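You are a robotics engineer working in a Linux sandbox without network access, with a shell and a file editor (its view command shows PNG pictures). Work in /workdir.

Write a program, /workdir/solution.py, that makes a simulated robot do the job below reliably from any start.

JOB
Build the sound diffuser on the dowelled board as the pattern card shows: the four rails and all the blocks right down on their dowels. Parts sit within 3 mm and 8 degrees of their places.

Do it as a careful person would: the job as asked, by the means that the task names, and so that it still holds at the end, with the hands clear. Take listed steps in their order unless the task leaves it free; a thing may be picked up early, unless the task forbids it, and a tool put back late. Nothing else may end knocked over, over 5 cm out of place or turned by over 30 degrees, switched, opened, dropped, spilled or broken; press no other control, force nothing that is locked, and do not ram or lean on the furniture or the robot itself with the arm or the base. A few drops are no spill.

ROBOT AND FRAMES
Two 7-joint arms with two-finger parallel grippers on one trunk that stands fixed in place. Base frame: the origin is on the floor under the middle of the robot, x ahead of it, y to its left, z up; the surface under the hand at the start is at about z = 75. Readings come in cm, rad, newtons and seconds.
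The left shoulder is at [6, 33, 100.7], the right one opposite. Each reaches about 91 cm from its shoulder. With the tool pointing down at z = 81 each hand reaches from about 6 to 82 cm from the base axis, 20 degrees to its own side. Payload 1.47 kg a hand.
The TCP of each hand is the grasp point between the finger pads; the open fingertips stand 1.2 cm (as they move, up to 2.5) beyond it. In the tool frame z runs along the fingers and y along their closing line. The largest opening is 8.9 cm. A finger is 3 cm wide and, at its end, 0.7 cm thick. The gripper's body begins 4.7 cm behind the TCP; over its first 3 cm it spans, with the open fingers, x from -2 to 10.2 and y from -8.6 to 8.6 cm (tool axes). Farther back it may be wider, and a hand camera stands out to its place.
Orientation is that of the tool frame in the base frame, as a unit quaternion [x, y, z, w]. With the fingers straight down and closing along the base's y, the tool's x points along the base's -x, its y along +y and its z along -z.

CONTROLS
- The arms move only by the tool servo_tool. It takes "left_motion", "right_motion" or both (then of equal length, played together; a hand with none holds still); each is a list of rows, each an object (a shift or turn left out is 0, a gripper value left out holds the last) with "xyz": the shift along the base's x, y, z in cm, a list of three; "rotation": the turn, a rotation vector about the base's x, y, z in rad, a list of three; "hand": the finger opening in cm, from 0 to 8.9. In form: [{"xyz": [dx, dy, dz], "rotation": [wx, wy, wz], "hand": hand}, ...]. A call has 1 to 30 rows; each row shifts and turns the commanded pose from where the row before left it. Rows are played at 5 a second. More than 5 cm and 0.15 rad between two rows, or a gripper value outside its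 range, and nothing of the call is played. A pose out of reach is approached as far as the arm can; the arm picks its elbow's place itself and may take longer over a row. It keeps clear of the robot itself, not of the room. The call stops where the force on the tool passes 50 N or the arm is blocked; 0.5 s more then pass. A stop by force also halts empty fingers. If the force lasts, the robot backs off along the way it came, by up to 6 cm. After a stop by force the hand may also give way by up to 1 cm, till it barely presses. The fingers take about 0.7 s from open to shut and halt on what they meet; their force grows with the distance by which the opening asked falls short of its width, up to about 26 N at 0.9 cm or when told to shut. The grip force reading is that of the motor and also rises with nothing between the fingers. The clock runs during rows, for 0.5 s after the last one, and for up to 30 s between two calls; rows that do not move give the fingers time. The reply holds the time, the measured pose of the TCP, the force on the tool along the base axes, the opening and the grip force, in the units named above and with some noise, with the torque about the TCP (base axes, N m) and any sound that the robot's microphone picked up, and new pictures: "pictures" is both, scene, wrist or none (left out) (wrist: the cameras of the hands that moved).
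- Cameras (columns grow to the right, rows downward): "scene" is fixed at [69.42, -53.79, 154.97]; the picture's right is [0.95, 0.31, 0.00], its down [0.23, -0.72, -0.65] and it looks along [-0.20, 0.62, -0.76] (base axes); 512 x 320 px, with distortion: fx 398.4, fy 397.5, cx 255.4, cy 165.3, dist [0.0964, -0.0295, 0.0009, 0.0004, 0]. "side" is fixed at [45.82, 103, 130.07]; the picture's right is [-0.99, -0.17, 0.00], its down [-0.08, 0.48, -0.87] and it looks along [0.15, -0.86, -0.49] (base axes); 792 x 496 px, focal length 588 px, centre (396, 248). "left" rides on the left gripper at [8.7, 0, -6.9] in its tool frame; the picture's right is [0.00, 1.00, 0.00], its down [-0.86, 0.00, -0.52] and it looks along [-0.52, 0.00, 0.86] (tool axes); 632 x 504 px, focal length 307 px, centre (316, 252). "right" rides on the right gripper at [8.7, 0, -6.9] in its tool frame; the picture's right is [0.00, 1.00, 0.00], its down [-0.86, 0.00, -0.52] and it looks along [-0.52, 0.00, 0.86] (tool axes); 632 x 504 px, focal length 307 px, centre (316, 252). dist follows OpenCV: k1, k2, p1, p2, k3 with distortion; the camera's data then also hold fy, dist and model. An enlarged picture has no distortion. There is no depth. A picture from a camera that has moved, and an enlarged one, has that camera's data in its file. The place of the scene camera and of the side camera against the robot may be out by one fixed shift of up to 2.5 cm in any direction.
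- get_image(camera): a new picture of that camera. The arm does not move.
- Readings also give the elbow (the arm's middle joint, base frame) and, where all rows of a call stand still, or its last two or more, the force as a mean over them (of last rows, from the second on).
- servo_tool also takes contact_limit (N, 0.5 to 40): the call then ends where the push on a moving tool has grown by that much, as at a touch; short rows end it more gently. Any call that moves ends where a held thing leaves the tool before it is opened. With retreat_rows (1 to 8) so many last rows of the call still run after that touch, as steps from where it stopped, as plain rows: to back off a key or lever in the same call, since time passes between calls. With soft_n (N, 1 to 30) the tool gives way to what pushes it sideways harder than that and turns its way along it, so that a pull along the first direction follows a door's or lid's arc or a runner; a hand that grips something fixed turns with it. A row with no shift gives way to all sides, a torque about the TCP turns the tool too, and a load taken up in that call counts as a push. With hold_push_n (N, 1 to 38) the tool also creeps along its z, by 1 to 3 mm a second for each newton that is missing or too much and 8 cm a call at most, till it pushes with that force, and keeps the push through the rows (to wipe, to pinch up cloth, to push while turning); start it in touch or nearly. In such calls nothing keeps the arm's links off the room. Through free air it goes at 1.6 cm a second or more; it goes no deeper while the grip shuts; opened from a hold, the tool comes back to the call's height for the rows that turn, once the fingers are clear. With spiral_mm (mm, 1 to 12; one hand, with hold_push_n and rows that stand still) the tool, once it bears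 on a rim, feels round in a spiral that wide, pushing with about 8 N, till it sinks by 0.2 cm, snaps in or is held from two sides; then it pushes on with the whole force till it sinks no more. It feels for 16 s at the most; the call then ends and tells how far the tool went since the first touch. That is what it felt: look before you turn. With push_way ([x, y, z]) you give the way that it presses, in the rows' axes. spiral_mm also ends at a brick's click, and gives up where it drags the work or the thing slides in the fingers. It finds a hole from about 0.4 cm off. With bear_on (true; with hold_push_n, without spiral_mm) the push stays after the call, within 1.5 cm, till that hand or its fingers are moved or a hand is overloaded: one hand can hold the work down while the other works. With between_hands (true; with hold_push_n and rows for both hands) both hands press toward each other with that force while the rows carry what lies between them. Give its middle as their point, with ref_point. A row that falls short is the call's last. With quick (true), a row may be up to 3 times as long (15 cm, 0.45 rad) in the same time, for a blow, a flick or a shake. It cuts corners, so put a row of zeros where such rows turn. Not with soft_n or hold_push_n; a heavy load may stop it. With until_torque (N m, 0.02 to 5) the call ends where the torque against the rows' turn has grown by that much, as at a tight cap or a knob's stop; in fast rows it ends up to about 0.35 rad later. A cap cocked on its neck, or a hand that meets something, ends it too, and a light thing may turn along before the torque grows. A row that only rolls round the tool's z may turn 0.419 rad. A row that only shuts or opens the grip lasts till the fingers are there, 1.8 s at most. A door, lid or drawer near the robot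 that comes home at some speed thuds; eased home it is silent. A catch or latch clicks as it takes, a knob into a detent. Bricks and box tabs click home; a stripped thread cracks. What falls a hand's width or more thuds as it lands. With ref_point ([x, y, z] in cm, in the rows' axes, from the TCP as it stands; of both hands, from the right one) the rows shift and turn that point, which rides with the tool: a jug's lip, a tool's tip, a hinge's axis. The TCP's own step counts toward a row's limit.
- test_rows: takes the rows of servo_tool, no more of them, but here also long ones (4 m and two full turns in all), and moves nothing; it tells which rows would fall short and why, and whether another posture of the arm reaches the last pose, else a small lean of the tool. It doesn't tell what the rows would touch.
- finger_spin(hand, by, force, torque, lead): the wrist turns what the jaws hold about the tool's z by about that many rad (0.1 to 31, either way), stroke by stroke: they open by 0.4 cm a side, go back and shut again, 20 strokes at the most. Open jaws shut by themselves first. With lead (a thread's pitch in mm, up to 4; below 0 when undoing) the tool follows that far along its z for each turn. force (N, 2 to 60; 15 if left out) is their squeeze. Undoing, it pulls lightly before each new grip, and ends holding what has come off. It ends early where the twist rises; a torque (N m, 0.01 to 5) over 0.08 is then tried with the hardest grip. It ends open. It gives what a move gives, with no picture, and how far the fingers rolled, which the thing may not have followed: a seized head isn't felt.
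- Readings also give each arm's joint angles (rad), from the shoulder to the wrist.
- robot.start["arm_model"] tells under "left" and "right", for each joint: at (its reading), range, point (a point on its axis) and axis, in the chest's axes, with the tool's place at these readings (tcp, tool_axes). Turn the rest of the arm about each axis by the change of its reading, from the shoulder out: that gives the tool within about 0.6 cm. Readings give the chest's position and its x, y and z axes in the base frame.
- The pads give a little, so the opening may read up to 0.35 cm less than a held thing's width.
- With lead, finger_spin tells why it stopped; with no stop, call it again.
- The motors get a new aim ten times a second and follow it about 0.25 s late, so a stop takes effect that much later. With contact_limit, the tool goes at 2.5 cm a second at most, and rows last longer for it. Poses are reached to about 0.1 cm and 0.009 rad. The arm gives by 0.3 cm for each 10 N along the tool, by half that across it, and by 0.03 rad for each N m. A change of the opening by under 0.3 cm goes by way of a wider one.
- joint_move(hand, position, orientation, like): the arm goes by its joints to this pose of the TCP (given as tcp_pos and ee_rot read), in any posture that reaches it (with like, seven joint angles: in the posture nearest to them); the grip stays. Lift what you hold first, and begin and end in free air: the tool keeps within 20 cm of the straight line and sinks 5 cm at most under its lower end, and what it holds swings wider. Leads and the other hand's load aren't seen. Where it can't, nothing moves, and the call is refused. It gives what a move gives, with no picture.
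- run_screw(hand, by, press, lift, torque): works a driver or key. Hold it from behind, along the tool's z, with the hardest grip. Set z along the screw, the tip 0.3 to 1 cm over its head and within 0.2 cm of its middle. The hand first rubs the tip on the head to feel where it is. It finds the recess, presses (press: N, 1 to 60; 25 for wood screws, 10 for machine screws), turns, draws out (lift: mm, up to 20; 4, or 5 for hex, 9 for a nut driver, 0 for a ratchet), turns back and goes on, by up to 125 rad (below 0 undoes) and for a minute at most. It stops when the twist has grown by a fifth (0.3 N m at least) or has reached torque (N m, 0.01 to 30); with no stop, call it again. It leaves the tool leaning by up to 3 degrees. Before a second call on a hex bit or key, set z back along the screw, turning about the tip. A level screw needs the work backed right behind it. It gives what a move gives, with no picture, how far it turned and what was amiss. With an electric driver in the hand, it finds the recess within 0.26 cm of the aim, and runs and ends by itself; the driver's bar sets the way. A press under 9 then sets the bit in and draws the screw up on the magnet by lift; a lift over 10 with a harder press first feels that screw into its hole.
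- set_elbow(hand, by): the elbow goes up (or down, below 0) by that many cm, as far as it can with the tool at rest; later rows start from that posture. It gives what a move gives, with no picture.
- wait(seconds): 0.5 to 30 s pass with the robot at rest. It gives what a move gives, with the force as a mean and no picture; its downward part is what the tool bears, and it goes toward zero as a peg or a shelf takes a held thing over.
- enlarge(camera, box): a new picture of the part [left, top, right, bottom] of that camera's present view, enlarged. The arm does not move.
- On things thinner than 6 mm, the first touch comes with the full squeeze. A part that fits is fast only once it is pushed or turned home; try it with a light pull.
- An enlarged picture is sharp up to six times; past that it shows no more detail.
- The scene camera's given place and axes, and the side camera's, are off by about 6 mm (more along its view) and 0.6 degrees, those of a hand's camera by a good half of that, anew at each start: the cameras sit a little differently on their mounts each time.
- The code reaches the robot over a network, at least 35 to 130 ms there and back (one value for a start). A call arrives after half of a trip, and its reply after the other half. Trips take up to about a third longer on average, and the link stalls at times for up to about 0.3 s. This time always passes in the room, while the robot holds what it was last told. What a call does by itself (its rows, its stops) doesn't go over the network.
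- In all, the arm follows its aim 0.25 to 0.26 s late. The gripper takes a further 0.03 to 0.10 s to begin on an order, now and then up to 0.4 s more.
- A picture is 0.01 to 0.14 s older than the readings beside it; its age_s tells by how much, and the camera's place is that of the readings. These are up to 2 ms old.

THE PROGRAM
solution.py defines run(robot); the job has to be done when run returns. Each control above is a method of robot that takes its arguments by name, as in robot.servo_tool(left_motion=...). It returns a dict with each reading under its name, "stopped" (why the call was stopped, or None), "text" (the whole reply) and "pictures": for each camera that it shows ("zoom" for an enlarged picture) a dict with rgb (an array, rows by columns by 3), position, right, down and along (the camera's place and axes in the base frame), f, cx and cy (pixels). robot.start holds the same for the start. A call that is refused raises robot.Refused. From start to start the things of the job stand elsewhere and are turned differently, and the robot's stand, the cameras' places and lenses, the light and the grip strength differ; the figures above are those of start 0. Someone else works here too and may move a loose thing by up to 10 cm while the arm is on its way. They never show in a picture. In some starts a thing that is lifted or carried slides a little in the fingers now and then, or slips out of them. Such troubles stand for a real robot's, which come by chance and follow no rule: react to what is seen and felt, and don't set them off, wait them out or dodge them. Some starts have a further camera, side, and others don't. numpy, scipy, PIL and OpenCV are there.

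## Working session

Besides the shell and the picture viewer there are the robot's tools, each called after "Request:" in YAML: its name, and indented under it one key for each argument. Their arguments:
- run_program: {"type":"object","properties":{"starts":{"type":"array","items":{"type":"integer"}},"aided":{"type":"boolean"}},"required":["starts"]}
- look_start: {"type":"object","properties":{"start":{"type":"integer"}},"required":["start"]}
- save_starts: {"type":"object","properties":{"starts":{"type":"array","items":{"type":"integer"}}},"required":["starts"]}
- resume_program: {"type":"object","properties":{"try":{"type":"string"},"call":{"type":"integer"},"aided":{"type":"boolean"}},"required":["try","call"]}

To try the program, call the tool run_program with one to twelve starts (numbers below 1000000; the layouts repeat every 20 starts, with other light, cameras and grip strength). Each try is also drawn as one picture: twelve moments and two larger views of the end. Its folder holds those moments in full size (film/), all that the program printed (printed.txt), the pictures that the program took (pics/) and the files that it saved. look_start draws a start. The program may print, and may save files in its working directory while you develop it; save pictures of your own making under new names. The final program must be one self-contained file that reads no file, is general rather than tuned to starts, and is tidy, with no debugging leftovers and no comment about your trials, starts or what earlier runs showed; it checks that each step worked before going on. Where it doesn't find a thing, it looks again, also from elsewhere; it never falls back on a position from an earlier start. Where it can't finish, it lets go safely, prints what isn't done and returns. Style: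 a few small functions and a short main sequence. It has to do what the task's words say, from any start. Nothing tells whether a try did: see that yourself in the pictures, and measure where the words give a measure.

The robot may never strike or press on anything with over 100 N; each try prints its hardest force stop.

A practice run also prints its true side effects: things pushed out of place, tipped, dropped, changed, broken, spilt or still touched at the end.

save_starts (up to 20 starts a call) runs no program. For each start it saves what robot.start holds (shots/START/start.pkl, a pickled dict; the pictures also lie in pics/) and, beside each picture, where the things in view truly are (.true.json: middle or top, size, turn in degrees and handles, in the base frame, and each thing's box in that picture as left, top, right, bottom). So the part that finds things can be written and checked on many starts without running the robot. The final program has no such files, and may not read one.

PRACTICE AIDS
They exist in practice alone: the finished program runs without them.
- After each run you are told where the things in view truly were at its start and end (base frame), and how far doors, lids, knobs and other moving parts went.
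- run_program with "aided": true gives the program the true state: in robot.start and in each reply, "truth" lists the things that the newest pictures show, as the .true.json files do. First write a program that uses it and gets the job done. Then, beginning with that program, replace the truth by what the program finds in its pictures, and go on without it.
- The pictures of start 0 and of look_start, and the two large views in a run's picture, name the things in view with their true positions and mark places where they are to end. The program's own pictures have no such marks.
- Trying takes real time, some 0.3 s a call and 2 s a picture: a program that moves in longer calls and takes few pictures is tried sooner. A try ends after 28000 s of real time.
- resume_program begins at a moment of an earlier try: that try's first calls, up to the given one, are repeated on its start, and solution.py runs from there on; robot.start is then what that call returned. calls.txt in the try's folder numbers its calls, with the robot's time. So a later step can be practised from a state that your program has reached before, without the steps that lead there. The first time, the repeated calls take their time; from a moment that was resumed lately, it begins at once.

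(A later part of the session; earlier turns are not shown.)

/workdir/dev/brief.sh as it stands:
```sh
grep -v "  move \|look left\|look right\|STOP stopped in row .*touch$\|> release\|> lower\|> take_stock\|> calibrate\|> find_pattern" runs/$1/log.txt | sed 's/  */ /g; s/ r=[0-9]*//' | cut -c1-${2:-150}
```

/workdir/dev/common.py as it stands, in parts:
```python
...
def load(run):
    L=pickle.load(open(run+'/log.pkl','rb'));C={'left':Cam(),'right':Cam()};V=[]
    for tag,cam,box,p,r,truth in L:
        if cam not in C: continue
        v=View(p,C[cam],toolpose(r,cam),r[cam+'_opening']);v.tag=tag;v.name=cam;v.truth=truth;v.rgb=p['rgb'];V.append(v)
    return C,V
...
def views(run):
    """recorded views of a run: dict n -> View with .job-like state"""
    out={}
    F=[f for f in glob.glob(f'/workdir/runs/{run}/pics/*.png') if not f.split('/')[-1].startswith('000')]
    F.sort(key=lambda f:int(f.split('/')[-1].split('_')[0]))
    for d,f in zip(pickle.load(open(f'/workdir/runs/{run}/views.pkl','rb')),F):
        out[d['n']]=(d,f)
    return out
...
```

```bash
cd /workdir && for r in 002_start0 003_start0 004_start0 007_start0 008_start0; do echo == $r; ls runs/$r; grep -c . runs/$r/calls.txt; grep -i spiral runs/$r/solution.py | head -3; done; head -c 2500 runs/004_start0/printed.txt; echo; head -c 1500 runs/007_start0/printed.txt; echo; head -c 1500 runs/008_start0/printed.txt
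```

```text
== 002_start0
calls.txt
film
film.png
log.pkl
pics
printed.txt
solution.py
20
== 003_start0
calls.txt
film
film.png
log.pkl
pics
printed.txt
solution.py
34
== 004_start0
calls.txt
film
film.png
pics
printed.txt
solution.py
95
== 007_start0
calls.txt
film
film.png
log.txt
pics
printed.txt
solution.py
81
== 008_start0
calls.txt
film
film.png
log.txt
pics
printed.txt
solution.py
52
 cmd [55.7  4.  90. ] -1 err [ 0.03 -0.01 -0.09] [ 0.      0.002  -0.0005] None F [0.29, -0.53, -0.27] [-0.01, -0.02, 0.03] 3.17 2.2 []
wait cmd [55.7  4.  90. ] -1 err [ 0.02  0.01 -0.07] [ 0.      0.002  -0.0005] None F [-0.12, 0.06, 0.14] [0.01, 0.01, 0.02] 3.17 3.8 []
wait cmd [55.7  4.  90. ] -1 err [ 0.02  0.01 -0.07] [ 0.      0.002  -0.0005] None F [0.02, -0.14, 0.01] [0.0, -0.03, -0.02] 3.17 6.4 []
down cmd [55.7  4.  78. ] -1 err [-0.01  0.02  0.02] [ 0.      0.002  -0.0005] None F [0.26, -0.17, -0.45] [-0.02, 0.03, 0.01] 3.17 8.0 []
grip cmd [55.7  4.  78. ] -1 err [0.   0.02 0.03] [ 0.      0.002  -0.0005] None F [0.11, -0.07, -0.13] [0.0, 0.01, -0.01] 1.58 10.0 []
 cmd [55.7  4.  88. ] -1 err [-0.04  0.03  0.1 ] [ 0.      0.002  -0.0005] None F [-0.28, 0.06, 0.15] [0.03, 0.02, 0.02] 1.58 11.7 []
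 cmd [55.55  8.47 88.  ] -6.025 err [-0.14 -0.09  0.01] [ 0.      0.     -0.0009] None F [-0.06, 0.37, -0.15] [-0.02, 0.02, 0.0] 1.58 13.1 []
 cmd [55.55  8.47 81.8 ] -6.025 err [-0.01 -0.05 -0.1 ] [ 0.      0.     -0.0009] None F [0.51, -0.33, -0.65] [-0.02, -0.02, -0.03] 1.58 14.5 []
wait cmd [55.55  8.47 81.8 ] -6.025 err [-0.   -0.05 -0.08] [ 0.      0.     -0.0009] None F [0.06, 0.0, -0.17] [-0.02, 0.0, 0.01] 1.58 16.1 []
ins cmd [55.55  8.47 81.5 ] -6.025 err [-0.02 -0.07 -0.09] [ 0.      0.     -0.0009] None F [-0.01, 0.12, -0.42] [0.03, 0.0, 0.03] 1.58 17.6 []
ins cmd [55.55  8.47 81.3 ] -6.025 err [-0.03 -0.05 -0.1 ] [ 0.      0.     -0.0009] None F [0.3, 0.11, -0.42] [-0.03, 0.02, 0.03] 1.58 19.0 []
ins cmd [55.55  8.47 81.1 ] -6.025 err [-0.01 -0.04  0.07] [0.     0.     0.0011] None F [0.45, 0.5, 0.7] [0.03, -0.01, 0.0] 1.58 20.4 []
ins cmd [55.55  8.47 80.8 ] -6.025 err [-0.04 -0.01 -0.03] [0.     0.     0.0011] None F [0.79, 0.55, -0.13] [-0.01, -0.03, 0.01] 1.58 21.8 []
ins cmd [55.55  8.47 80.4 ] -6.025 err [-0.03  0.05 -0.07] [0.     0.     0.0011] None F [0.2, -0.08, -0.67] [-0.02, -0.03, 0.01] 1.58 23.1 []
ins cmd [55.55  8.47 80.  ] -6.025 err [-0.04  0.04  0.  ] [ 0.      0.     -0.0009] None F [0.01, -0.11, -0.42] [0.01, 0.0, -0.01] 1.58 24.5 []
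ins cmd [55.55  8.47 79.8 ] -6.025 err [-0.04  0.03  0.05] [ 0.      0.     -0.0009] None F [-0.25, -0.1, 0.81] [0.05, 0.06, 0.0] 1.58 25.9 []
ins cmd [55.55  8.47 79.6 ] -6.025 err [-0.01  0.02  0.24] [0.     0.     0.0011] None F [-0.86, 0.55, 3.6] [0.04, -0.14, 0.02] 1.58 27.3 []
ins cmd [55.55  8.47 79.4 ] -6.025 err [0.04 0.01 0.42] [0.     0.     0.0011] None F [-3.02, 1.21, 7.7] [0.
```

```bash
cd /workdir && python3 - <<'E'
import pickle,json
V=pickle.load(open('runs/006_start0/views.pkl','rb'))
print(len(V),[ (v['n'],v['load'] and v['load'][0]) for v in V])
v=[v for v in V if v['load']][-1]
print(json.dumps(v['truth'])[:3000])
E
head -c 1500 dump.txt; sed -n 1,12p runs/009_start0/calls.txt | cut -c1-200
```

```text
56 [(3, None), (5, None), (7, None), (9, None), (11, None), (13, None), (15, None), (17, None), (19, None), (22, None), (24, None), (26, None), (28, None), (31, None), (38, 'rail'), (46, None), (53, 'rail'), (62, None), (69, 'rail'), (79, 'rail'), (88, None), (94, None), (96, None), (98, None), (100, None), (106, 'teal'), (112, None), (119, 'rail'), (128, None), (135, 'cream'), (144, 'cream'), (153, None), (160, 'cream'), (171, 'cream'), (181, None), (188, 'cream'), (195, None), (202, 'cream'), (212, None), (220, 'orange'), (230, None), (236, None), (238, None), (240, None), (242, None), (249, 'orange'), (259, 'orange'), (269, 'orange'), (279, 'orange'), (288, 'orange'), (294, None), (296, None), (301, None), (303, None), (305, None), (308, None)]
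[{"name": "dowelled board", "centre": [55.7, 18.0, 76.7], "size": [20.6, 20.6, 3.5], "yaw": -96.0, "tilt": 0, "foot_top_z": [75.0, 78.5]}, {"name": "edge rail", "centre": [55.6, 8.5, 78.1], "size": [18.8, 1.6, 2.6], "yaw": -5.0, "tilt": 0, "foot_top_z": [76.8, 79.4]}, {"name": "edge rail", "centre": [46.3, 18.1, 78.1], "size": [18.8, 1.6, 2.6], "yaw": 84.0, "tilt": 0, "foot_top_z": [76.8, 79.4]}, {"name": "edge rail", "centre": [55.9, 27.5, 78.1], "size": [18.8, 1.6, 2.6], "yaw": 174.0, "tilt": 0, "foot_top_z": [76.8, 79.4]}, {"name": "edge rail", "centre": [65.3, 17.9, 78.1], "size": [18.8, 1.6, 2.6], "yaw": -96.0, "tilt": 0, "foot_top_z": [76.8, 79.4]}, {"name": "short diffuser block", "centre": [54.2, 24.6, 79.3], "size": [4.1, 4.1, 5.0], "yaw": 175.0, "tilt": 0, "foot_top_z": [76.8, 81.8]}, {"name": "short diffuser block", "centre": [48.7, 12.2, 79.3], "size": [4.1, 4.1, 5.0], "yaw": 84.0, "tilt": 0, "foot_top_z": [76.8, 81.8]}, {"name": "short diffuser block", "centre": [57.7, 15.6, 79.3], "size": [4.1, 4.1, 5.0], "yaw": 84.0, "tilt": 0, "foot_top_z": [76.8, 81.8]}, {"name": "short diffuser block", "centre": [49.5, 20.8, 79.3], "size": [4.1, 4.1, 5.0], "yaw": 83.0, "tilt": 0, "foot_top_z": [76.8, 81.8]}, {"name": "middle diffuser block", "centre": [43.7, -1.2, 91.7], "size": [4.1, 4.1, 7.5], "yaw": -8.0, "tilt": 13, "foot_top_z": [87.5, 95.8]}, {"name": "middle diffuser block", "centre": [52.0, 44.2, 78.8], "size": [4.1, 4.1, 7.5], "yaw": -93.0, "tilt": 0, "foot_top_z": [75.0, 82.5]}, {"name": "middle diffuser block", "centre": [61.5, 11.0, 80.5], "size": [4.1, 4.1, 7.5], "yaw": 175.0, "tilt": 0, "foot_top_z": [76.8, 84.3]}, {"name": "middle diffuser block", "centre": [53.7, -19.8, 78.8], "size": [4.1, 4.1, 7.5], "yaw": -124.0, "tilt": 0, "foot_top_z": [75.0, 82.5]},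 {"name": "long diffuser block", "centre": [64.7, 42.2, 80.0], "size": [4.1, 4.1, 10.0], "yaw": -85.0, "tilt": 0, "foot_top_z": [75.0, 85.0]}, {"name": "long diffuser block", "centre": [38.8, 31.5, 80.0], "size": [4.1, 4.1, 10.0], "yaw": -80.0, "tilt": 0, "foot_top_z": [75.0, 85.0]}, {"name": "long diffuser block", "centre": [57.9, -9.1, 80.0], "size": [4.1, 4.1, 10.0], "yaw": -89.0, "tilt": 0, "foot_top_z": [75.0, 85.0]}]
--- 0 [43.21, 16.62, 99.54] [41.88, -19.72, 107.16] [0.0, 1.0, 0.0, 0.0] ['scene', 'right', 'left', 'side'] [ 69.42 -53.79 154.97] 306.9 (504, 632, 3) None [-0.0, 0.01, 100.69]
    dowelled board [55.8, 18.0, 76.7] [20.6, 20.6, 3.5] -96.0 0 [75.0, 78.5]
    edge rail [55.0, 36.6, 76.3] [18.8, 1.6, 2.6] -3.0 0 [75.0, 77.6]
    edge rail [55.7, 4.0, 76.3] [18.8, 1.6, 2.6] -1.0 0 [75.0, 77.6]
    edge rail [56.8, 32.8, 76.3] [18.8, 1.6, 2.6] 0.0 0 [75.0, 77.6]
    edge rail [60.1, -2.0, 76.3] [18.8, 1.6, 2.6] -7.0 0 [75.0, 77.6]
    long diffuser block [57.9, -9.1, 80.0] [4.1, 4.1, 10.0] -89.0 0 [75.0, 85.0]
    long diffuser block [58.1, 44.5, 80.0] [4.1, 4.1, 10.0] -81.0 0 [75.0, 85.0]
    long diffuser block [64.7, 42.2, 80.0] [4.1, 4.1, 10.0] -85.0 0 [75.0, 85.0]
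    middle diffuser block [49.8, -8.0, 78.8] [4.1, 4.1, 7.5] -81.0 0 [75.0, 82.5]
    middle diffuser block [52.0, 44.2, 78.8] [4.1, 4.1, 7.5] -93.0 0 [75.0, 82.5]
    middle diffuser block [53.7, -19.8, 78.8] [4.1, 4.1, 7.5] -124.0 0 [75.0, 82.5]
    middle diffuser block [58.9, 56.3, 78.8] [4.1, 4.1, 7.5] -64.0 0 [75.0, 82.5]
    short diffuser block [40.3, -0.3, 77.5] [4.1, 4.1, 5.0] -112.0 0 [75.0, 80.0]
    short diffuser block [41.0, 41.9, 77.5] [4.1, 4.1, 5.0] -90.0 0 [75.0, 80.0]
    short diffuser block [45.9, -17.2, 77.5] [4.1, 4.1, 5.0] -83.0 0 [75.0, 80.0]
    short diffuser block [50.7, 56.8, 77.5] [4.1, 4.1, 5.0] -81.0 0 [75.0, 80.0]
--- 1 [44.43, 23.41, 109.95] [37.46, -11.4, 106.6] [0.0, 1.0, 0.0, 0.1 3.2 s servo_tool
2 8.7 s servo_tool
3 8.7 s get_image
4 12.4 s servo_tool
5 12.5 s get_image
6 15.7 s servo_tool
7 15.8 s get_image
8 19.0 s servo_tool
9 19.1 s get_image
10 22.6 s servo_tool
11 22.6 s get_image
12 26.4 s servo_tool
```

```bash
cd /workdir && sed -n '/^\[115 /,/^\[140 /p' runs/009_start0/log.txt | sed 's/  */ /g; s/ r=[0-9]*//' | cut -c1-220 | grep -v "^\S* \S* look"; tail -c 1800 runs/004_start0/printed.txt; cat runs/004_start0/solution.py | tail -60
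```

```text
[115 t=258] move l [ 45.86 -17.23 92.99] [6.3 0. 0. ] err [-0.05 -0.02 -0. ] [ 0.47 -0.2 -0.02] F [-0.3 0.5 0. ] [-0.03 0.04 0.02] o 4.14 q7 -117 -122 st 59 
[115 t=258] > seat slot cream [-6.5 2.2] [0. 0. 0.] [180. 0. 0.] 
[116 t=263] move l [49.55 20.85 92.99] [174. -0.1 0. ] err [ 0.03 -0.01 -0.03] [-0.11 0.32 0. ] F [-0.1 0.5 0.2] [-0.02 0. 0.02] o 4.1 q7 9 10 st 41 
[117 t=267] move l [49.55 20.85 84.69] [174. -0.1 0. ] err [ 0.03 -0.13 -0.11] [-0.11 0.32 -0.11] F [ 0.4 -1. -0.6] [ 0. -0.02 0.02] o 4.1 q7 8 10 st 39 6
[118 t=267] fit board 0.73 [55.74 18.01 75.9 ] [-6.2 0. 0. ] moved [-0.04 -0.02 0. ] [-0.2 0. 0. ]
[118 t=267] load 0.85 in hand [ 0.1 -0.02 -1.55] [-0.3 -1.3 -0.3] was [-0.02 -0. -1.49] [ 0. 0.1 -0. ]
[118 t=267] > lower [49.6 20.83 80.85] [174.2 1.3 0.3] 2.60 
[119 t=269] move l [49.6 20.83 84.25] [174.2 1.3 0.3] err [-0.03 -0.08 0.04] [-0.44 0.23 -0.03] F [ 0.4 -0.3 -0.1] [0.02 0. 0.04] o 4.1 q7 8 10 st 38 
[120 t=270] move l [49.62 20.86 83.85] [174.2 1.3 0.3] err [0.07 0.04 0.05] [-0.44 0.23 -0.03] F [ 0.3 -0.4 -0.7] [ 0.03 0.03 -0.04] o 4.1 q7 8 10 st 38 5
[121 t=272] STOP stopped in row 9 (left hand): touch
[121 t=272] move l [49.62 20.86 80.35] [174.2 1.3 0.3] err [ 0.04 -0.02 1.99] [-0.44 0.23 -0.03] F [ 0.5 -1.3 -0.2] [0. 0.06 0.02] o 4.1 q7 7 10 st 37 5
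[121 t=272] < lower False high 1.49 entry 2.6
[122 t=274] move l [49.6 20.83 84.75] [174.2 1.3 0.3] err [ 0.06 -0.04 0.06] [-0.44 0.23 -0.03] F [0.6 0. 0.1] [ 0. 0.02 -0.01] o 4.1 q7 8 10 st 38 
[123 t=275] move l [49.6 20.83 84.75] [174.2 1.3 0.3] err [ 0.04 -0.02 0.04] [-0.44 0.23 -0.03] F [ 0.9 0. -0.2] [0. 0. 0.01] o 4.1 q7 8 10 st 38 6
[124 t=275] fit board 0.79 [55.79 18.04 75.9 ] [-6.1 0. 0. ] moved [0.05 0.03 0. ] [0. 0. 0.]
[124 t=275] load 0.83 in hand [ 0.06 -0.04 -1.55] [-0.2 -1.2 -0.3] was [ 0.1 -0.02 -1.55] [-0.3 -1.3 -0.3]
[124 t=275] > lower [49.61 20.84 80.85] [174. 1.2 0.3] 2.60 
[125 t=276] move l [49.61 20.84 84.25] [174. 1.2 0.3] err [-0.05 0.04 -0.04] [-0.45 0.18 0.12] F [-0.1 0.9 -0.8] [ 0.01 -0.03 0.05] o 4.1 q7 8 10 st 38 
[126 t=277] move l [49.63 20.87 83.85] [174. 1.2 0.3] err [-0.08 -0. -0.08] [-0.45 0.18 0.12] F [ 0. -0.2 -0.3] [-0.01 0.01 0.01] o 4.1 q7 8 10 st 38 5
[127 t=279] STOP stopped in row 9 (left hand): touch
[127 t=279] move l [49.63 20.87 80.35] [174. 1.2 0.3] err [-0.08 -0. 1.85] [-0.45 0.18 0.12] F [ 0. -0.1 -0.9] [0.01 0. 0. ] o 4.1 q7 7 10 st 37 5
[127 t=279] < lower False high 1.35 entry 2.6
[128 t=281] move l [49.61 20.84 84.75] [174. 1.2 0.3] err [0.05 0.06 0.12] [-0.45 0.18 0.12] F [-0.1 -0.9 -0.1] [ 0.01 -0.01 0. ] o 4.1 q7 8 10 st 38 
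[129 t=282] move l [49.61 20.84 84.75] [174. 1.2 0.3] err [0.05 0.06 0. ] [-0.45 0.18 0.12] F [ 0.7 -0.6 -0.5] [ 0. -0.01 0.01] o 4.1 q7 8 10 st 38 6
[130 t=282] fit board 0.81 [55.75 18.02 75.9 ] [-6.1 0. 0. ] moved [-0.03 -0.02 0. ] [0. 0. 0.]
[130 t=282] load 0.83 in hand [ 0.07 -0.02 -1.56] [-0.2 -1.2 -0.3] was [ 0.06 -0.04 -1.55] [-0.2 -1.2 -0.3]
[130 t=282] > lower [49.59 20.84 80.86] [174.1 1.2 0.3] 2.60 
[131 t=283] move l [49.59 20.84 84.26] [174.1 1.2 0.3] err [0. 0.02 0.03] [-0.42 0.17 0.09] F [0.3 0.3 0.3] [ 0.02 0.01 -0.03] o 4.1 q7 8 10 st 38 
[132 t=284] move l [49.6 20.87 83.86] [174.1 1.2 0.3] err [-0. -0.02 0.01] [-0.42 0.17 0.09] F [ 0.4 -0.2 -1.2] [ 0.03 -0.03 -0.01] o 4.1 q7 8 10 st 38 5
[133 t=287] STOP stopped in row 10 (left hand): touch
[133 t=287] move l [49.6 20.87 80.36] [174.1 1.2 0.3] err [-0.07 -0.02 1.84] [-0.3 0.28 0.09] F [ 0.3 0.3 -0.2] [-0.02 0. -0.01] o 4.1 q7 7 10 st 37 5
[133 t=287] < lower False high 1.34 entry 2.6
[134 t=288] move l [49.59 20.84 84.76] [174.1 1.2 0.3] err [ 0.03 -0.01 0.04] [-0.42 0.17 0.09] F [-0.3 0. -0.2] [ 0.04 -0.01 -0.03] o 4.1 q7 8 10 st 38 
[135 t=289] move l [49.59 20.84 84.76] [174.1 1.2 0.3] err [ 0.02 -0.01 0.03] [-0.42 0.17 0.09] F [ 0.1 -0.4 -0.4] [-0.01 0.01 -0.02] o 4.1 q7 8 10 st 38 6
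[136 t=289] fit board 0.81 [55.76 18.02 75.9 ] [-6.2 0. 0. ] moved [ 0. -0.01 0. ] [-0. 0. 0.]
[136 t=289] load 0.84 in hand [ 0.05 -0.05 -1.56] [-0.2 -1.2 -0.3] was [ 0.07 -0.02 -1.56] [-0.2 -1.2 -0.3]
[136 t=289] > lower [49.57 20.81 80.86] [174.1 1.2 0.3] 2.60 
[137 t=290] move l [49.57 20.81 84.26] [174.1 1.2 0.3] err [ 0.09 0.04 -0.02] [-0.41 0.16 0.07] F [-0.9 0.5 -0.9] [ 0.01 -0.04 -0.04] o 4.1 q7 8 10 st 38 
[138 t=292] move l [49.58 20.84 83.86] [174.1 1.2 0.3] err [-0.01 -0.02 -0.05] [-0.41 0.16 0.07] F [ 1.4 0. -0.5] [-0.01 0.01 0.02] o 4.1 q7 8 10 st 38 5
[139 t=294] STOP stopped in row 9 (left hand): touch
[139 t=294] move l [49.58 20.84 80.36] [174.1 1.2 0.3] err [-0.02 0.01 1.88] [-0.29 0.27 0.07] F [-0.8 0.1 -0.8] [0.01 0. 0.01] o 4.1 q7 7 10 st 37 5
[139 t=294] < lower False high 1.38 entry 2.6
[140 t=295] move l [49.57 20.81 84.76] [174.1 1.2 0.3] err [0.03 0.03 0.03] [-0.42 0.16 0.18] F [-0.2 0.1 -0.1] [ 0.02 0.02 -0.01] o 4.1 q7 8 10 st 38 
01] 4.11 111.7 []
ins cmd [54.13 20.36 81.9 ] -6.025 err [0.2  0.02 0.83] [0.     0.     0.0011] None F [-2.58, 0.73, 12.99] [0.05, 0.31, 0.03] 4.11 113.1 []
up cmd [54.13 20.36 86.  ] -6.025 err [-0.02  0.04  0.01] [0.     0.     0.0011] None F [-0.21, -0.18, -0.41] [-0.03, 0.01, 0.01] 4.11 114.5 []
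 cmd [53.83 20.39 83.9 ] -6.025 err [-0.08  0.01  0.06] [0.     0.     0.0011] None F [0.12, -0.29, -0.41] [0.02, 0.01, 0.01] 4.11 115.8 []
cl cmd [53.83 20.39 81.  ] -6.025 err [-0.01  0.22  1.57] [ 0.002  -0.0001  0.0011] stopped in row 5 (left hand): the force on the tool changed by as much as was asked; the commanded pose now lies on the row's line, as far along as the tool got F [0.4, 0.6, -0.9] [0.07, -0.02, 0.02] 4.11 117.5 ['stopped in row 5 (left hand)']
time: 117.5
left_tcp_pos: [53.82, 20.61, 82.57]
left_ee_rot: [0.052, 0.999, 0.001, 0.0]
left_force: [0.4, 0.6, -0.9]
left_wrist_torque: [0.07, -0.02, 0.02]
left_opening: 4.11
left_grip_force: 26.0
left_joint angles: [0.436, 0.283, -0.187, 2.129, 0.073, 0.738, -3.046]
left_elbow: [18.29, 28.47, 127.53]
right_tcp_pos: [41.89, -19.71, 107.16]
right_ee_rot: [0.0, 1.0, 0.0, 0.0]
right_force: [0.1, -0.2, 0.1]
right_wrist_torque: [0.02, -0.01, 0.0]
right_opening: 8.9
right_grip_force: 0.0
right_joint angles: [1.412, -0.532, -0.812, 2.054, -0.379, 1.478, -2.429]
right_elbow: [7.81, -44.97, 127.73]
lef
 cmd [53.82 20.61 82.57] -6.025 err [ 0.01 -0.07  0.15] [ 0.004  -0.0002  0.0011] None F [-0.01, 1.97, -0.73] [0.14, 0.05, -0.04] 4.11 118.8 []
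open cmd [53.82 20.61 82.57] -6.025 err [-0.06 -0.16  0.09] [ 0.0039 -0.0022  0.0011] None F [0.18, 0.75, 0.39] [0.0, -0.02, 0.0] 5.05 121.0 []
 cmd [53.83 20.39 95.  ] -6.025 err [-0.09 -0.14  0.17] [-0.002   0.0001  0.0011] None F [-0.31, -0.12, 0.59] [0.0, 0.0, 0.01] 5.05 122.8 []
import numpy as np, pickle
from scipy.spatial.transform import Rotation as Rot
DOWN=Rot.from_quat([0,1,0,0])
def pose(yaw,tilt=0): return Rot.from_euler('z',yaw,degrees=True)*Rot.from_euler('y',tilt,degrees=True)*DOWN
class R:
    def __init__(s,robot):
        s.r=robot; s.last=robot.start; s.yaw=0; s.p=np.array(robot.start['left_tcp_pos'])
    def show(s,tag=''):
        L=s.last;h='left'
        print(tag,'cmd',np.round(s.p,2),s.yaw,'err',np.round(L[h+'_tcp_pos']-s.p,2),np.round((Rot.from_quat(L[h+'_ee_rot'])*pose(s.yaw).inv()).as_rotvec(),4),L['stopped'],'F',L.get('left_mean force',L['left_force']),L['left_wrist_torque'],L['left_opening'],L['time'],[k for k in L if k not in s.r.start and 'mean' not in k and 'allow' not in k])
    def move(s,p,yaw=None,hand=None,step=4.0,still=2,tag='',**kw):
        p=np.array(p,float); yaw=s.yaw if yaw is None else yaw
        n=int(max(1,np.ceil(np.linalg.norm(p-s.p)/step),np.ceil(abs(yaw-s.yaw)/8)))
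        rows=[{'xyz':list((p-s.p)/n),'rotation':[0,0,np.radians(yaw-s.yaw)/n]} for i in range(n)]+[{'xyz':[0,0,0]} for i in range(still)]
        if hand is not None: rows[0]['hand']=hand
        while rows:
            s.last=s.r.servo_tool(left_motion=rows[:30],**kw); rows=rows[30:]
        s.yaw=yaw; s.p=p; s.show(tag)
        if s.last['stopped']: print(s.last['text'][:600]); s.p=np.array(s.last['left_tcp_pos'])
    def wait(s,t):
        s.last=s.r.wait(seconds=t); s.show('wait')
def run(robot):
    b=R(robot)
    a=np.radians(-6.025); Q=np.array([[np.cos(a),-np.sin(a)],[np.sin(a),np.cos(a)]]); B=np.array([55.755,18.018])
    b.move([55.7,4.0,90],-1,hand=3.2); b.wait(1); b.wait(2)
    b.move([55.7,4.0,78.0],tag='down')
    b.move(b.p,hand=0,still=5,tag='grip'); robot.get_image(camera='left')
    b.move([55.7,4.0,88]); 
    t=B+Q@[0.8,-9.52]
    b.move([*t,88],-6.025); robot.get_image(camera='left')
    b.move([*t,81.8]); b.wait(1); robot.get_image(camera='left')
    for z in (81.5,81.3,81.1,80.8,80.4,80.0,79.8,79.6,79.4): b.move([*t,z],still=3,tag='ins')
    b.move(b.p,hand=2.6,still=4,tag='open'); robot.get_image(camera='left')
    b.move([*t,92]); robot.get_image(camera='left')
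    b.move([40.3,-0.3,90],-22,hand=6)
    b.move([40.3,-0.3,80.2]); b.move(b.p,hand=0,still=5,tag='grip')
    b.move([40.3,-0.3,90])
    t=B+Q@[-2.16,2.16]
    for off in ([0,0],[0,.1],[0,.2],[0,.3],[.15,0],[.3,0]):
        u=t+Q@off
        print('offset',off)
        b.move([*u,86],-6.025); b.move([*u,83.9]); robot.get_image(camera='left')
        for z in (83.6,83.4,83.2,82.8,82.2,81.9): 
            b.move([*u,z],still=3,tag='ins')
            if abs(b.last['left_force'][2])>12: break
        b.move([*u,86],tag='up')
    b.move([*t,83.9]); b.move([*t,81.0],contact_limit=12,step=.5,still=0,tag='cl')
    b.move(b.p,still=3);b.move(b.p,hand=5,still=4,tag='open'); b.move([*t,95]); robot.get_image(camera='left')
```

```bash
cd /workdir && sed -n '/offset/,$p' runs/004_start0/printed.txt | sed 's/\[ *0\. .*0.0011\] None//' | cut -c1-140 | head -62
```

```text
offset [0, 0]
 cmd [53.83 20.39 86.  ] -6.025 err [-0.1  -0.02  0.03] [ 0.002  -0.0001  0.0011] None F [0.61, 0.17, -0.52] [-0.01, -0.02, 0.02] 4.16 42.5 
 cmd [53.83 20.39 83.9 ] -6.025 err [-0.06  0.03 -0.03]  F [0.24, -0.13, -0.7] [-0.03, 0.0, -0.02] 4.16 43.6 []
ins cmd [53.83 20.39 83.6 ] -6.025 err [-0.05  0.04 -0.03]  F [0.03, -0.01, -0.35] [0.01, 0.01, -0.02] 4.16 45.1 []
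ins cmd [53.83 20.39 83.4 ] -6.025 err [0.02 0.02 0.05] [-0.0002 -0.004   0.0011] None F [1.09, -0.42, 1.16] [-0.01, -0.1, 0.0] 4.16 46.5 []
ins cmd [53.83 20.39 83.2 ] -6.025 err [ 0.02 -0.    0.23] [ 0.0017 -0.0061  0.0011] None F [1.43, 0.23, 3.34] [0.0, -0.08, -0.01] 4.16 47.9
ins cmd [53.83 20.39 82.8 ] -6.025 err [-0.    0.01  0.1 ] [-0.0004 -0.008   0.0011] None F [3.62, -0.98, 0.84] [-0.04, -0.19, 0.01] 4.16 49
ins cmd [53.83 20.39 82.2 ] -6.025 err [-0.    0.01  0.09] [-0.0004 -0.008  -0.0009] None F [3.56, -1.21, 0.84] [-0.07, -0.13, 0.03] 4.16 50
ins cmd [53.83 20.39 81.9 ] -6.025 err [0.01 0.01 0.07]  F [1.46, -0.08, 2.56] [-0.08, 0.02, -0.01] 4.16 52.0 []
up cmd [53.83 20.39 86.  ] -6.025 err [-0.07  0.12 -0.07] [ 0.002  -0.0001  0.0011] None F [-0.43, 0.08, -0.18] [0.01, 0.0, -0.02] 4.16 53.4
offset [0, 0.1]
 cmd [53.84 20.49 86.  ] -6.025 err [-0.01  0.15  0.03]  F [-0.51, 0.19, -0.44] [0.01, -0.03, -0.02] 4.16 54.6 []
 cmd [53.84 20.49 83.9 ] -6.025 err [-0.11  0.1   0.05]  F [0.15, 0.02, -0.24] [-0.02, -0.01, 0.01] 4.16 55.8 []
ins cmd [53.84 20.49 83.6 ] -6.025 err [-0.12  0.08  0.06]  F [0.07, -0.02, -0.14] [0.0, 0.0, 0.03] 4.16 57.3 []
ins cmd [53.84 20.49 83.4 ] -6.025 err [-0.08  0.04  0.1 ]  F [-0.33, -0.38, 1.85] [-0.01, 0.08, 0.02] 4.16 58.7 []
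ins cmd [53.84 20.49 83.2 ] -6.025 err [-0.05  0.03  0.29] [-0.0017  0.0061  0.0011] None F [-3.24, 0.07, 6.6] [-0.01, 0.24, -0.01] 4.16 60.
ins cmd [53.84 20.49 82.8 ] -6.025 err [-0.    0.03  0.61] [-0.0019  0.0021 -0.0009] None F [-4.05, 0.05, 10.78] [0.0, 0.26, 0.0] 4.11 61.4 
ins cmd [53.84 20.49 82.2 ] -6.025 err [-0.    0.03  0.04] [-0.0023 -0.0059  0.0011] None F [1.7, -1.6, 1.04] [-0.09, -0.19, 0.01] 4.11 62.8
ins cmd [53.84 20.49 81.9 ] -6.025 err [0.01 0.03 0.3 ] [-0.0023 -0.0059  0.0011] None F [-0.59, -1.39, 5.1] [-0.09, -0.06, -0.01] 4.11 64.2
up cmd [53.84 20.49 86.  ] -6.025 err [-0.1   0.13 -0.01] [ 0.002  -0.0001  0.0011] None F [-0.15, 0.16, -0.27] [-0.04, -0.02, -0.01] 4.11 6
offset [0, 0.2]
 cmd [53.85 20.59 86.  ] -6.025 err [-0.11  0.02 -0.01]  F [0.01, 0.22, -0.57] [-0.03, 0.0, 0.01] 4.11 66.8 []
 cmd [53.85 20.59 83.9 ] -6.025 err [-0.1   0.08 -0.01] [ 0.002  -0.0001  0.0011] None F [0.21, 0.01, -0.69] [0.0, 0.01, -0.02] 4.11 68.0 []
ins cmd [53.85 20.59 83.6 ] -6.025 err [-0.07  0.09 -0.03]  F [0.02, 0.1, -0.26] [0.0, -0.02, 0.0] 4.11 69.5 []
ins cmd [53.85 20.59 83.4 ] -6.025 err [-0.08  0.09 -0.01]  F [-0.25, 0.13, 1.15] [-0.06, 0.05, 0.01] 4.11 70.9 []
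ins cmd [53.85 20.59 83.2 ] -6.025 err [-0.1   0.09  0.16] [0.0001 0.002  0.0011] None F [-1.56, -0.05, 3.84] [0.01, 0.12, 0.01] 4.11 72.3 [
ins cmd [53.85 20.59 82.8 ] -6.025 err [-0.13  0.07  0.49] [0.0003 0.006  0.0011] None F [-4.01, 1.2, 9.18] [0.04, 0.29, 0.0] 4.11 73.7 []
ins cmd [53.85 20.59 82.2 ] -6.025 err [-0.01  0.09  0.23] [-0.0001 -0.002   0.0011] None F [-1.29, 0.23, 5.33] [-0.04, -0.03, 0.01] 4.11 75
ins cmd [53.85 20.59 81.9 ] -6.025 err [-0.02  0.08  0.44]  F [-3.6, 0.94, 8.51] [0.04, 0.03, 0.01] 4.11 76.4 []
up cmd [53.85 20.59 86.  ] -6.025 err [0.01 0.1  0.05] [ 0.002  -0.0001  0.0011] None F [-0.21, 0.23, -0.41] [0.01, -0.03, 0.02] 4.11 77.8 [
offset [0, 0.3]
 cmd [53.87 20.69 86.  ] -6.025 err [-0.06  0.1   0.03]  F [0.24, 0.24, -0.64] [0.02, 0.01, -0.03] 4.11 79.0 []
 cmd [53.87 20.69 83.9 ] -6.025 err [-0.04  0.1  -0.01] [ 0.002  -0.0001  0.0011] None F [0.29, -0.51, -0.41] [0.01, 0.05, -0.02] 4.11 80.2 
ins cmd [53.87 20.69 83.6 ] -6.025 err [-0.02  0.1   0.02]  F [-0.15, 0.06, -0.6] [-0.02, -0.01, 0.01] 4.11 81.7 []
ins cmd [53.87 20.69 83.4 ] -6.025 err [-0.01  0.11  0.06]  F [-0.11, -0.24, -0.66] [0.05, 0.01, -0.01] 4.11 83.1 []
ins cmd [53.87 20.69 83.2 ] -6.025 err  F [0.19, 0.33, -0.46] [0.03, 0.02, 0.02] 4.11 84.5 []
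ins cmd [53.87 20.69 82.8 ] -6.025 err [0.05 0.04 0.35] [-0.0001 -0.002   0.0011] None F [-0.51, 0.83, 4.86] [-0.01, 0.09, 0.03] 4.11 85.9 [
ins cmd [53.87 20.69 82.2 ] -6.025 err [0.26 0.04 0.76] [-0.0004 -0.008   0.0011] None F [-0.33, 0.51, 11.54] [0.04, 0.15, -0.01] 4.11 87.3 
ins cmd [53.87 20.69 81.9 ] -6.025 err [0.33 0.01 0.92] [-0.0024 -0.0079  0.0011] None F [1.06, -0.1, 12.62] [-0.01, 0.14, 0.0] 4.11 88.7 []
up cmd [53.87 20.69 86.  ] -6.025 err [-0.09  0.03  0.02]  F [-0.25, 0.11, -0.26] [-0.01, -0.01, -0.01] 4.11 90.0 []
offset [0.15, 0]
 cmd [53.98 20.38 86.  ] -6.025 err [-0.02  0.09 -0.01]  F [-0.06, 0.32, -0.46] [-0.02, -0.01, 0.01] 4.11 91.2 []
 cmd [53.98 20.38 83.9 ] -6.025 err [-0.02  0.03  0.04]  F [0.4, -0.02, -0.67] [0.03, 0.0, -0.01] 4.11 92.4 []
ins cmd [53.98 20.38 83.6 ] -6.025 err [-0.01  0.04  0.01]  F [-0.16, 0.02, -0.31] [0.0, 0.02, 0.01] 4.11 93.9 []
ins cmd [53.98 20.38 83.4 ] -6.025 err [-0.04  0.05  0.  ]  F [0.22, -0.22, 0.15] [-0.01, 0.0, 0.01] 4.11 95.3 []
ins cmd [53.98 20.38 83.2 ] -6.025 err [-0.03  0.04 -0.01]  F [0.15, 0.04, -0.4] [-0.01, -0.01, -0.01] 4.11 96.6 []
ins cmd [53.98 20.38 82.8 ] -6.025 err [-0.01  0.05  0.03] [ 0.0019 -0.0021  0.0011] None F [0.32, 0.36, 0.42] [0.04, -0.01, 0.0] 4.11 98.0 
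ins cmd [53.98 20.38 82.2 ] -6.025 err [0.1  0.07 0.6 ] [ 0.002  -0.0001  0.0011] None F [-1.68, 1.94, 10.39] [0.08, 0.22, -0.02] 4.11 99.4 
ins cmd [53.98 20.38 81.9 ] -6.025 err [0.18 0.07 0.85] [-0.0001 -0.002   0.0011] None F [-1.97, 1.51, 13.16] [0.08, 0.25, -0.01] 4.11 100.8
up cmd [53.98 20.38 86.  ] -6.025 err [-0.04  0.09  0.  ]  F [-0.2, 0.29, -0.08] [-0.01, -0.02, 0.01] 4.11 102.2 []
offset [0.3, 0]
 cmd [54.13 20.36 86.  ] -6.025 err [-0.06  0.15 -0.01]  F [-0.32, 0.26, 0.18] [0.0, 0.03, 0.03] 4.11 103.4 []
 cmd [54.13 20.36 83.9 ] -6.025 err [-0.05  0.09 -0.01]  F [0.56, -0.04, -0.53] [0.02, -0.02, 0.02] 4.11 104.5 []
ins cmd [54.13 20.36 83.6 ] -6.025 err [-0.04  0.08 -0.03]  F [-0.05, 0.36, -0.49] [0.01, 0.0, 0.03] 4.11 106.0 []
ins cmd [54.13 20.36 83.4 ] -6.025 err [-0.01  0.09  0.  ]  F [0.05, 0.09, -0.03] [-0.03, 0.04, 0.02] 4.11 107.4 []
ins cmd [54.13 20.36 83.2 ] -6.025 err [-0.09  0.05 -0.03]  F [0.18, 0.15, -0.42] [-0.02, -0.01, -0.04] 4.11 108.8 []
ins cmd [54.13 20.36 82.8 ] -6.025 err [-0.03  0.08  0.01]  F [0.16, -0.05, -0.49] [0.01, 0.02, -0.03] 4.11 110.2 []
ins cmd [54.13 20.36 82.2 ] -6.025 err [0.1  0.06 0.54] [0.0001 0.002  0.0011] None F [-2.99, 0.84, 8.52] [0.07, 0.23, 0.01] 4.11 111.7 []
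ins cmd [54.13 20.36 81.9 ] -6.025 err [0.2  0.02 0.83]  F [-2.58, 0.73, 12.99] [0.05, 0.31, 0.03] 4.11 113.1 []
up cmd [54.13 20.36 86.  ] -6.025 err [-0.02  0.04  0.01]  F [-0.21, -0.18, -0.41] [-0.03, 0.01, 0.01] 4.11 114.5 []
 cmd [53.83 20.39 83.9 ] -6.025 err [-0.08  0.01  0.06]  F [0.12, -0.29, -0.41] [0.02, 0.01, 0.01] 4.11 115.8 []
cl cmd [53.83 20.39 81.  ] -6.025 err [-0.01  0.22  1.57] [ 0.002  -0.0001  0.0011] stopped in row 5 (left hand): the force on the tool chan
```

```bash
cd /workdir && sed -n '/^\[238 /,/^\[245 /p' runs/009_start0/log.txt | sed 's/  */ /g; s/ r=[0-9]*//' | cut -c1-220
cat > solution.py <<'E'
import numpy as np
np.set_printoptions(suppress=True,precision=2,linewidth=200)
def run(robot):
    p0=np.array(robot.start['left_tcp_pos']); cur=p0.copy()
    print(p0, robot.start['text'][:100])
    def go(p,n=2,still=3,**k):
        nonlocal cur
        r=robot.servo_tool(left_motion=[{'xyz':list((p-cur)/n)}]*n+[{'xyz':[0,0,0]}]*still,**k); cur=p.copy(); return r
    first=True
    for dx in (0,.1,.2,-.1,-.2):
        for dy in (0,.1,.2,-.1,-.2):
            a=go(p0+[dx,dy,0],still=1)
            r=go(p0+[dx,dy,-.85],n=4,still=7)
            if first: print(r['text']); first=False
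            key=[k for k in r if 'mean' in k]
            print(dx,dy,'up',np.array(a['left_tcp_pos'])-p0,'pos',np.array(r['left_tcp_pos'])-p0,[(k[:22],r[k]) for k in key if 'right' not in k],r['left_force'],r['left_wrist_torque'])
            go(p0+[dx,dy,0],still=0)
E
```

```text
[238 t=481] move l [40.27 -0.28 93. ] [67.7 0. 0. ] err [-0. 0.07 0.03] [0.29 0.19 0.09] F [ 0.3 -0.9 0.1] [ 0.02 -0.04 -0.04] o 4.18 q7 -66 -68 st 44 
[238 t=481] > seat slot cream [ 2.2 -2.2] [0. 0. 0.] [180. 0. 0.] 
[239 t=487] move l [57.68 15.55 92.99] [-96.2 -0.2 0. ] err [ 0.09 -0.04 0.04] [-0.17 -0.65 0.01] F [ 0.4 0.8 -1.1] [-0.01 0. 0. ] o 4.12 q7 103 102 st 50 
[240 t=491] move l [57.68 15.55 83.79] [-96.2 -0.2 0. ] err [ 0.05 -0.08 -0.05] [-0.17 -0.65 0.01] F [ 0. 0. -0.6] [ 0.01 0. -0.01] o 4.12 q7 103 102 st 48 6
[241 t=491] look left
[241 t=491] fit board 0.72 [55.69 18.11 75.9 ] [-6.2 0. 0. ] moved [-0.1 0.09 0. ] [-0. 0. 0.]
[241 t=491] load 0.85 in hand [ 0. -0.08 -1.56] [-90.5 -0.1 1. ] was [-0.1 -0. -1.49] [-90. -0. -0.2]
[241 t=491] > lower [57.67 15.7 80.86] [-95.7 1. 0.1] 1.70 
[242 t=492] move l [57.67 15.7 83.36] [-95.7 1. 0.1] err [ 0.08 -0.05 0.06] [-0.28 -0.59 -0.01] F [ 0.2 0. -1.2] [ 0.01 -0.01 -0.01] o 4.12 q7 104 103 st 48 
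[243 t=494] move l [57.63 15.72 82.96] [-95.7 1. 0.1] err [ 0. -0. 0.05] [-0.44 -0.42 -0. ] F [-0.4 -0.3 -0.3] [ 0. -0.03 0. ] o 4.12 q7 104 103 st 47 5
[244 t=496] STOP stopped in row 6 (left hand): touch
[244 t=496] move l [57.64 15.74 80.36] [-95.7 1. 0.1] err [-0.01 -0.1 1.91] [-0.44 -0.42 -0. ] F [ 0.1 -0.3 1.1] [ 0.03 0.04 -0.01] o 4.12 q7 104 103 st 47 5
[244 t=496] < lower False high 1.41 entry 1.7
[245 t=497] move l [57.67 15.7 83.86] [-95.7 1. 0.1] err [-0. 0.14 -0. ] [-0.44 -0.42 -0. ] F [ 0.4 -0.4 -0.6] [-0.01 -0.02 0.03] o 4.12 q7 104 103 st 48 
```

Request:
resume_program:
  try: "009_start0"
  call: 243

```text
start 0: the program ran to its end; ended at 610 s after 75 calls; force stops 0; side effects: diffuser cream is still touched; picture: runs/010_start0/film.png
truly, at the start (base frame, cm): dowelled board middle [55.8, 18.0, 76.7], turned -96.0 degrees; edge rail middle [55.0, 36.6, 76.3], turned -3.0 degrees; edge rail middle [56.8, 32.8, 76.3], turned 0.0 degrees; edge rail middle [55.7, 4.0, 76.3], turned -1.0 degrees; edge rail middle [60.1, -2.0, 76.3], turned -7.0 degrees; short diffuser block middle [50.7, 56.8, 77.5], turned -81.0 degrees; short diffuser block middle [41.0, 41.9, 77.5], turned -90.0 degrees; short diffuser block middle [40.3, -0.3, 77.5], turned -112.0 degrees; short diffuser block middle [45.9, -17.2, 77.5], turned -83.0 degrees; middle diffuser block middle [58.9, 56.3, 78.8], turned -64.0 degrees; middle diffuser block middle [52.0, 44.2, 78.8], turned -93.0 degrees; middle diffuser block middle [49.8, -8.0, 78.8], turned -81.0 degrees; middle diffuser block middle [53.7, -19.8, 78.8], turned -124.0 degrees; long diffuser block middle [64.7, 42.2, 80.0], turned -85.0 degrees; long diffuser block middle [58.1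, 44.5, 80.0], turned -81.0 degrees; long diffuser block middle [57.9, -9.1, 80.0], turned -89.0 degrees
truly, at the end (base frame, cm): dowelled board middle [55.7, 18.1, 76.7], turned -96.0 degrees; edge rail middle [55.5, 8.6, 78.1], turned -6.0 degrees; edge rail middle [65.2, 18.0, 78.1], turned -96.0 degrees; edge rail middle [55.9, 27.6, 78.1], turned 174.0 degrees; edge rail middle [46.2, 18.3, 78.1], turned 84.0 degrees; short diffuser block middle [49.5, 20.9, 79.3], turned -96.0 degrees; short diffuser block middle [41.0, 41.9, 77.5], turned -90.0 degrees; short diffuser block middle [57.4, 15.6, 81.5], turned 84.0 degrees; short diffuser block middle [54.2, 24.8, 79.3], turned -6.0 degrees; middle diffuser block middle [58.9, 56.3, 78.8], turned -64.0 degrees; middle diffuser block middle [52.0, 44.2, 78.8], turned -93.0 degrees; middle diffuser block middle [49.8, -8.0, 78.8], turned -81.0 degrees; middle diffuser block middle [53.7, -19.8, 78.8], turned -124.0 degrees; long diffuser block middle [64.7, 42.2, 80.0], turned -85.0 degrees; long diffuser block middle [38.7, 31.4, 80.0], turned -81.0 degrees; long diffuser block middle [57.9, -9.1, 80.0], turned -89.0 degrees
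left_mean force', [-0.75, -0.15, 3.05])] [-1.2, -0.7, 3.0] [-0.03, 0.09, -0.03]
0.1 0.2 up [0.12 0.16 0.03] pos [ 0.13  0.1  -0.61] [('left_mean force', [-0.17, -1.49, 2.64])] [0.4, -1.1, 2.4] [-0.07, -0.01, 0.0]
0.1 -0.1 up [ 0.17 -0.11  0.  ] pos [ 0.12 -0.08 -0.67] [('left_mean force', [-1.5, 0.62, 2.95])] [-2.4, 1.2, 3.4] [0.01, 0.09, -0.01]
0.1 -0.2 up [ 0.19 -0.2   0.03] pos [ 0.18 -0.19 -0.61] [('left_mean force', [-1.97, 0.46, 3.51])] [-1.5, 0.2, 4.3] [0.06, 0.11, 0.0]
0.2 0 up [0.31 0.03 0.05] pos [ 0.23 -0.02 -0.57] [('left_mean force', [-2.53, 0.52, 4.95])] [-2.5, -0.4, 3.9] [0.03, 0.16, -0.01]
0.2 0.1 up [0.32 0.13 0.04] pos [ 0.24  0.09 -0.56] [('left_mean force', [-3.27, 0.32, 4.49])] [-3.4, 0.3, 4.2] [0.03, 0.18, 0.01]
0.2 0.2 up [0.31 0.26 0.  ] pos [ 0.31  0.21 -0.46] [('left_mean force', [-1.99, 1.03, 5.23])] [-2.6, 1.7, 5.2] [0.0, 0.12, -0.02]
0.2 -0.1 up [ 0.3  -0.05  0.01] pos [ 0.22 -0.05 -0.58] [('left_mean force', [-2.54, 0.88, 4.79])] [-1.7, -0.1, 5.4] [0.04, 0.19, 0.0]
0.2 -0.2 up [ 0.29 -0.13  0.05] pos [ 0.34 -0.23 -0.48] [('left_mean force', [0.04, -0.16, 4.13])] [-0.7, 0.7, 4.4] [0.01, 0.04, 0.01]
-0.1 0 up [-0.02 -0.03  0.04] pos [ 0.    0.02 -0.79] [('left_mean force', [1.0, -2.08, 0.07])] [2.0, -2.2, 0.6] [-0.1, -0.05, 0.01]
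-0.1 0.1 up [ 0.05  0.17 -0.01] pos [-0.03  0.07 -0.67] [('left_mean force', [0.33, -1.54, 1.42])] [0.4, -1.3, 1.7] [-0.15, -0.02, 0.01]
-0.1 0.2 up [-0.06  0.24  0.02] pos [ 0.    0.09 -0.64] [('left_mean force', [-0.46, -1.53, 2.68])] [0.6, -2.2, 2.7] [-0.1, -0.01, -0.01]
-0.1 -0.1 up [-0.07 -0.11  0.03] pos [ 0.   -0.05 -0.82] [('left_mean force', [0.36, 0.78, 0.43])] [1.4, 0.1, -0.2] [0.04, -0.05, 0.0]
-0.1 -0.2 up [-0.02 -0.2   0.01] pos [ 0.02 -0.15 -0.67] [('left_mean force', [0.09, 1.67, 2.5])] [0.5, 1.2, 2.4] [0.12, -0.02, -0.01]
-0.2 0 up [-0.12  0.08  0.02] pos [-0.07  0.04 -0.65] [('left_mean force', [1.65, -0.3, 1.41])] [2.3, -1.1, 2.0] [-0.02, -0.17, 0.0]
-0.2 0.1 up [-0.17  0.07  0.01] pos [-0.05  0.06 -0.66] [('left_mean force', [0.71, -1.27, 1.42])] [1.3, -2.0, 1.1] [-0.11, -0.07, 0.01]
-0.2 0.2 up [-0.12  0.23  0.07] pos [-0.08  0.11 -0.61] [('left_mean force', [-0.09, -1.74, 2.64])] [-0.3, -2.5, 3.7] [-0.1, -0.02, 0.02]
-0.2 -0.1 up [-0.13 -0.13  0.06] pos [-0.07 -0.09 -0.67] [('left_mean force', [0.8, 0.28, 2.39])] [2.7, 0.3, 2.5] [0.06, -0.01, 0.01]
-0.2 -0.2 up [-0.12 -0.22  0.01] pos [-0.08 -0.15 -0.65] [('left_mean force', [0.99, 1.46, 2.54])] [1.6, 2.3, 2.2] [0.13, -0.08, 0.01]
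```

```bash
cd /workdir && head -c 3500 runs/010_start0/printed.txt
```

```text
[57.55 15.71 84.26] time: 485.4
left_tcp_pos: [57.55, 15.71, 84.26]
left_ee_rot: [0.742, 0.67, 0.006, -0.002]
left_force
time: 489.4
left_tcp_pos: [57.57, 15.66, 83.46]
left_ee_rot: [0.743, 0.67, 0.004, 0.0]
left_force: [0.8, -1.6, 0.1]
left_mean force: [0.15, -1.91, 1.0]
left_wrist_torque: [-0.15, -0.02, 0.02]
left_opening: 4.11
left_grip_force: 25.7
left_joint angles: [0.298, 0.401, 0.03, 1.915, -0.026, 0.822, 1.812]
left_elbow: [21.48, 28.01, 125.6]
right_tcp_pos: [28.1, -49.93, 108.04]
right_ee_rot: [0.708, 0.706, 0.001, 0.001]
right_force: [0.0, -0.5, 0.0]
right_mean force: [0.07, -0.01, -0.02]
right_wrist_torque: [0.0, -0.02, 0.03]
right_opening: 8.9
right_grip_force: 0.0
right_joint angles: [-0.347, -0.702, -0.202, 2.302, -0.131, 1.531, -2.066]
right_elbow: [-8.72, -28.76, 126.23]
left joints allow a turn about the tool's z of: [5.411, -1.396]
chest position: [-0.0, -0.0, 100.69]
chest axes: [[1.0, 0.0, 0.0], [0.0, 1.0, 0.0001], [0.0, -0.0001, 1.0]]
0 0 up [ 0.01 -0.01  0.02] pos [ 0.02 -0.05 -0.8 ] [('left_mean force', [0.15, -1.91, 1.0])] [0.8, -1.6, 0.1] [-0.15, -0.02, 0.02]
0 0.1 up [0.08 0.07 0.04] pos [ 0.07  0.01 -0.68] [('left_mean force', [-0.37, -1.3, 2.42])] [0.0, -0.8, 3.5] [-0.06, 0.05, 0.02]
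0 0.2 up [0.06 0.23 0.05] pos [ 0.09  0.1  -0.63] [('left_mean force', [0.45, -1.71, 2.77])] [0.8, -2.4, 3.1] [-0.08, -0.02, 0.01]
0 -0.1 up [ 0.12 -0.02  0.05] pos [ 0.06 -0.06 -0.81] [('left_mean force', [-0.12, 0.01, -0.49])] [1.2, -0.1, 0.5] [0.02, 0.04, 0.0]
0 -0.2 up [ 0.09 -0.17  0.01] pos [ 0.07 -0.12 -0.69] [('left_mean force', [-0.75, 1.63, 2.59])] [-1.8, 2.3, 3.3] [0.15, 0.06, -0.02]
0.1 0 up [ 0.21  0.03 -0.03] pos [ 0.15 -0.01 -0.65] [('left_mean force', [-2.13, 0.39, 3.42])] [-2.3, 0.4, 3.9] [0.05, 0.12, 0.0]
0.1 0.1 up [0.12 0.14 0.04] pos [ 0.12  0.03 -0.66] [('left_mean force', [-0.75, -0.15, 3.05])] [-1.2, -0.7, 3.0] [-0.03, 0.09, -0.03]
0.1 0.2 up [0.12 0.16 0.03] pos [ 0.13  0.1  -0.61] [('left_mean force', [-0.17, -1.49, 2.64])] [0.4, -1.1, 2.4] [-0.07, -0.01, 0.0]
0.1 -0.1 up [ 0.17 -0.11  0.  ] pos [ 0.12 -0.08 -0.67] [('left_mean force', [-1.5, 0.62, 2.95])] [-2.4, 1.2, 3.4] [0.01, 0.09, -0.01]
0.1 -0.2 up [ 0.19 -0.2   0.03] pos [ 0.18 -0.19 -0.61] [('left_mean force', [-1.97, 0.46, 3.51])] [-1.5, 0.2, 4.3] [0.06, 0.11, 0.0]
0.2 0 up [0.31 0.03 0.05] pos [ 0.23 -0.02 -0.57] [('left_mean force', [-2.53, 0.52, 4.95])] [-2.5, -0.4, 3.9] [0.03, 0.16, -0.01]
0.2 0.1 up [0.32 0.13 0.04] pos [ 0.24  0.09 -0.56] [('left_mean force', [-3.27, 0.32, 4.49])] [-3.4, 0.3, 4.2] [0.03, 0.18, 0.01]
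0.2 0.2 up [0.31 0.26 0.  ] pos [ 0.31  0.21 -0.46] [('left_mean force', [-1.99, 1.03, 5.23])] [-2.6, 1.7, 5.2] [0.0, 0.12, -0.02]
0.2 -0.1 up [ 0.3  -0.05  0.01] pos [ 0.22 -0.05 -0.58] [('left_mean force', [-2.54, 0.88, 4.79])] [-1.7, -0.1, 5.4] [0.04, 0.19, 0.0]
0.2 -0.2 up [ 0.29 -0.13  0.05] pos [ 0.34 -0.23 -0.48] [('left_mean force', [0.04, -0.16, 4.13])] [-0.7, 0.7, 4.4] [0.01, 0.04, 0.01]
-0.1 0 up [-0.02 -0.03  0.04] pos [ 0.    0.02 -0.79] [('left_mean force', [1.0, -2.08, 0.07])] [2.0, -2.2, 0.6] [-0.1, -0.05, 0.01]
-0.1 0.1 up [ 0.05  0.17 -0.01] pos [-0.03  0.07 -0.67] [('left_mean force', [0.33, -1.54, 1.42])] [0.4, -1.3, 1.7] [-0.15, -0.02, 0.01]
-0.1 0.2 up [-0.06  0.24  0.02] pos [ 0.    0.09 -0.64] [('left_mean force', [-0.46, -1.53, 2.68])] [0.6, -2.2, 2.7] [-0.1, -0.01, -0.01]
-0.1 -0.1 up [-0.07 -0.11  0.03] pos [ 0.   -0.05 -0.82] [('left_mean force', [0.36, 0.78, 0.43])] [1.4, 0.1, -0.2] [0.04, -0.05, 0
```

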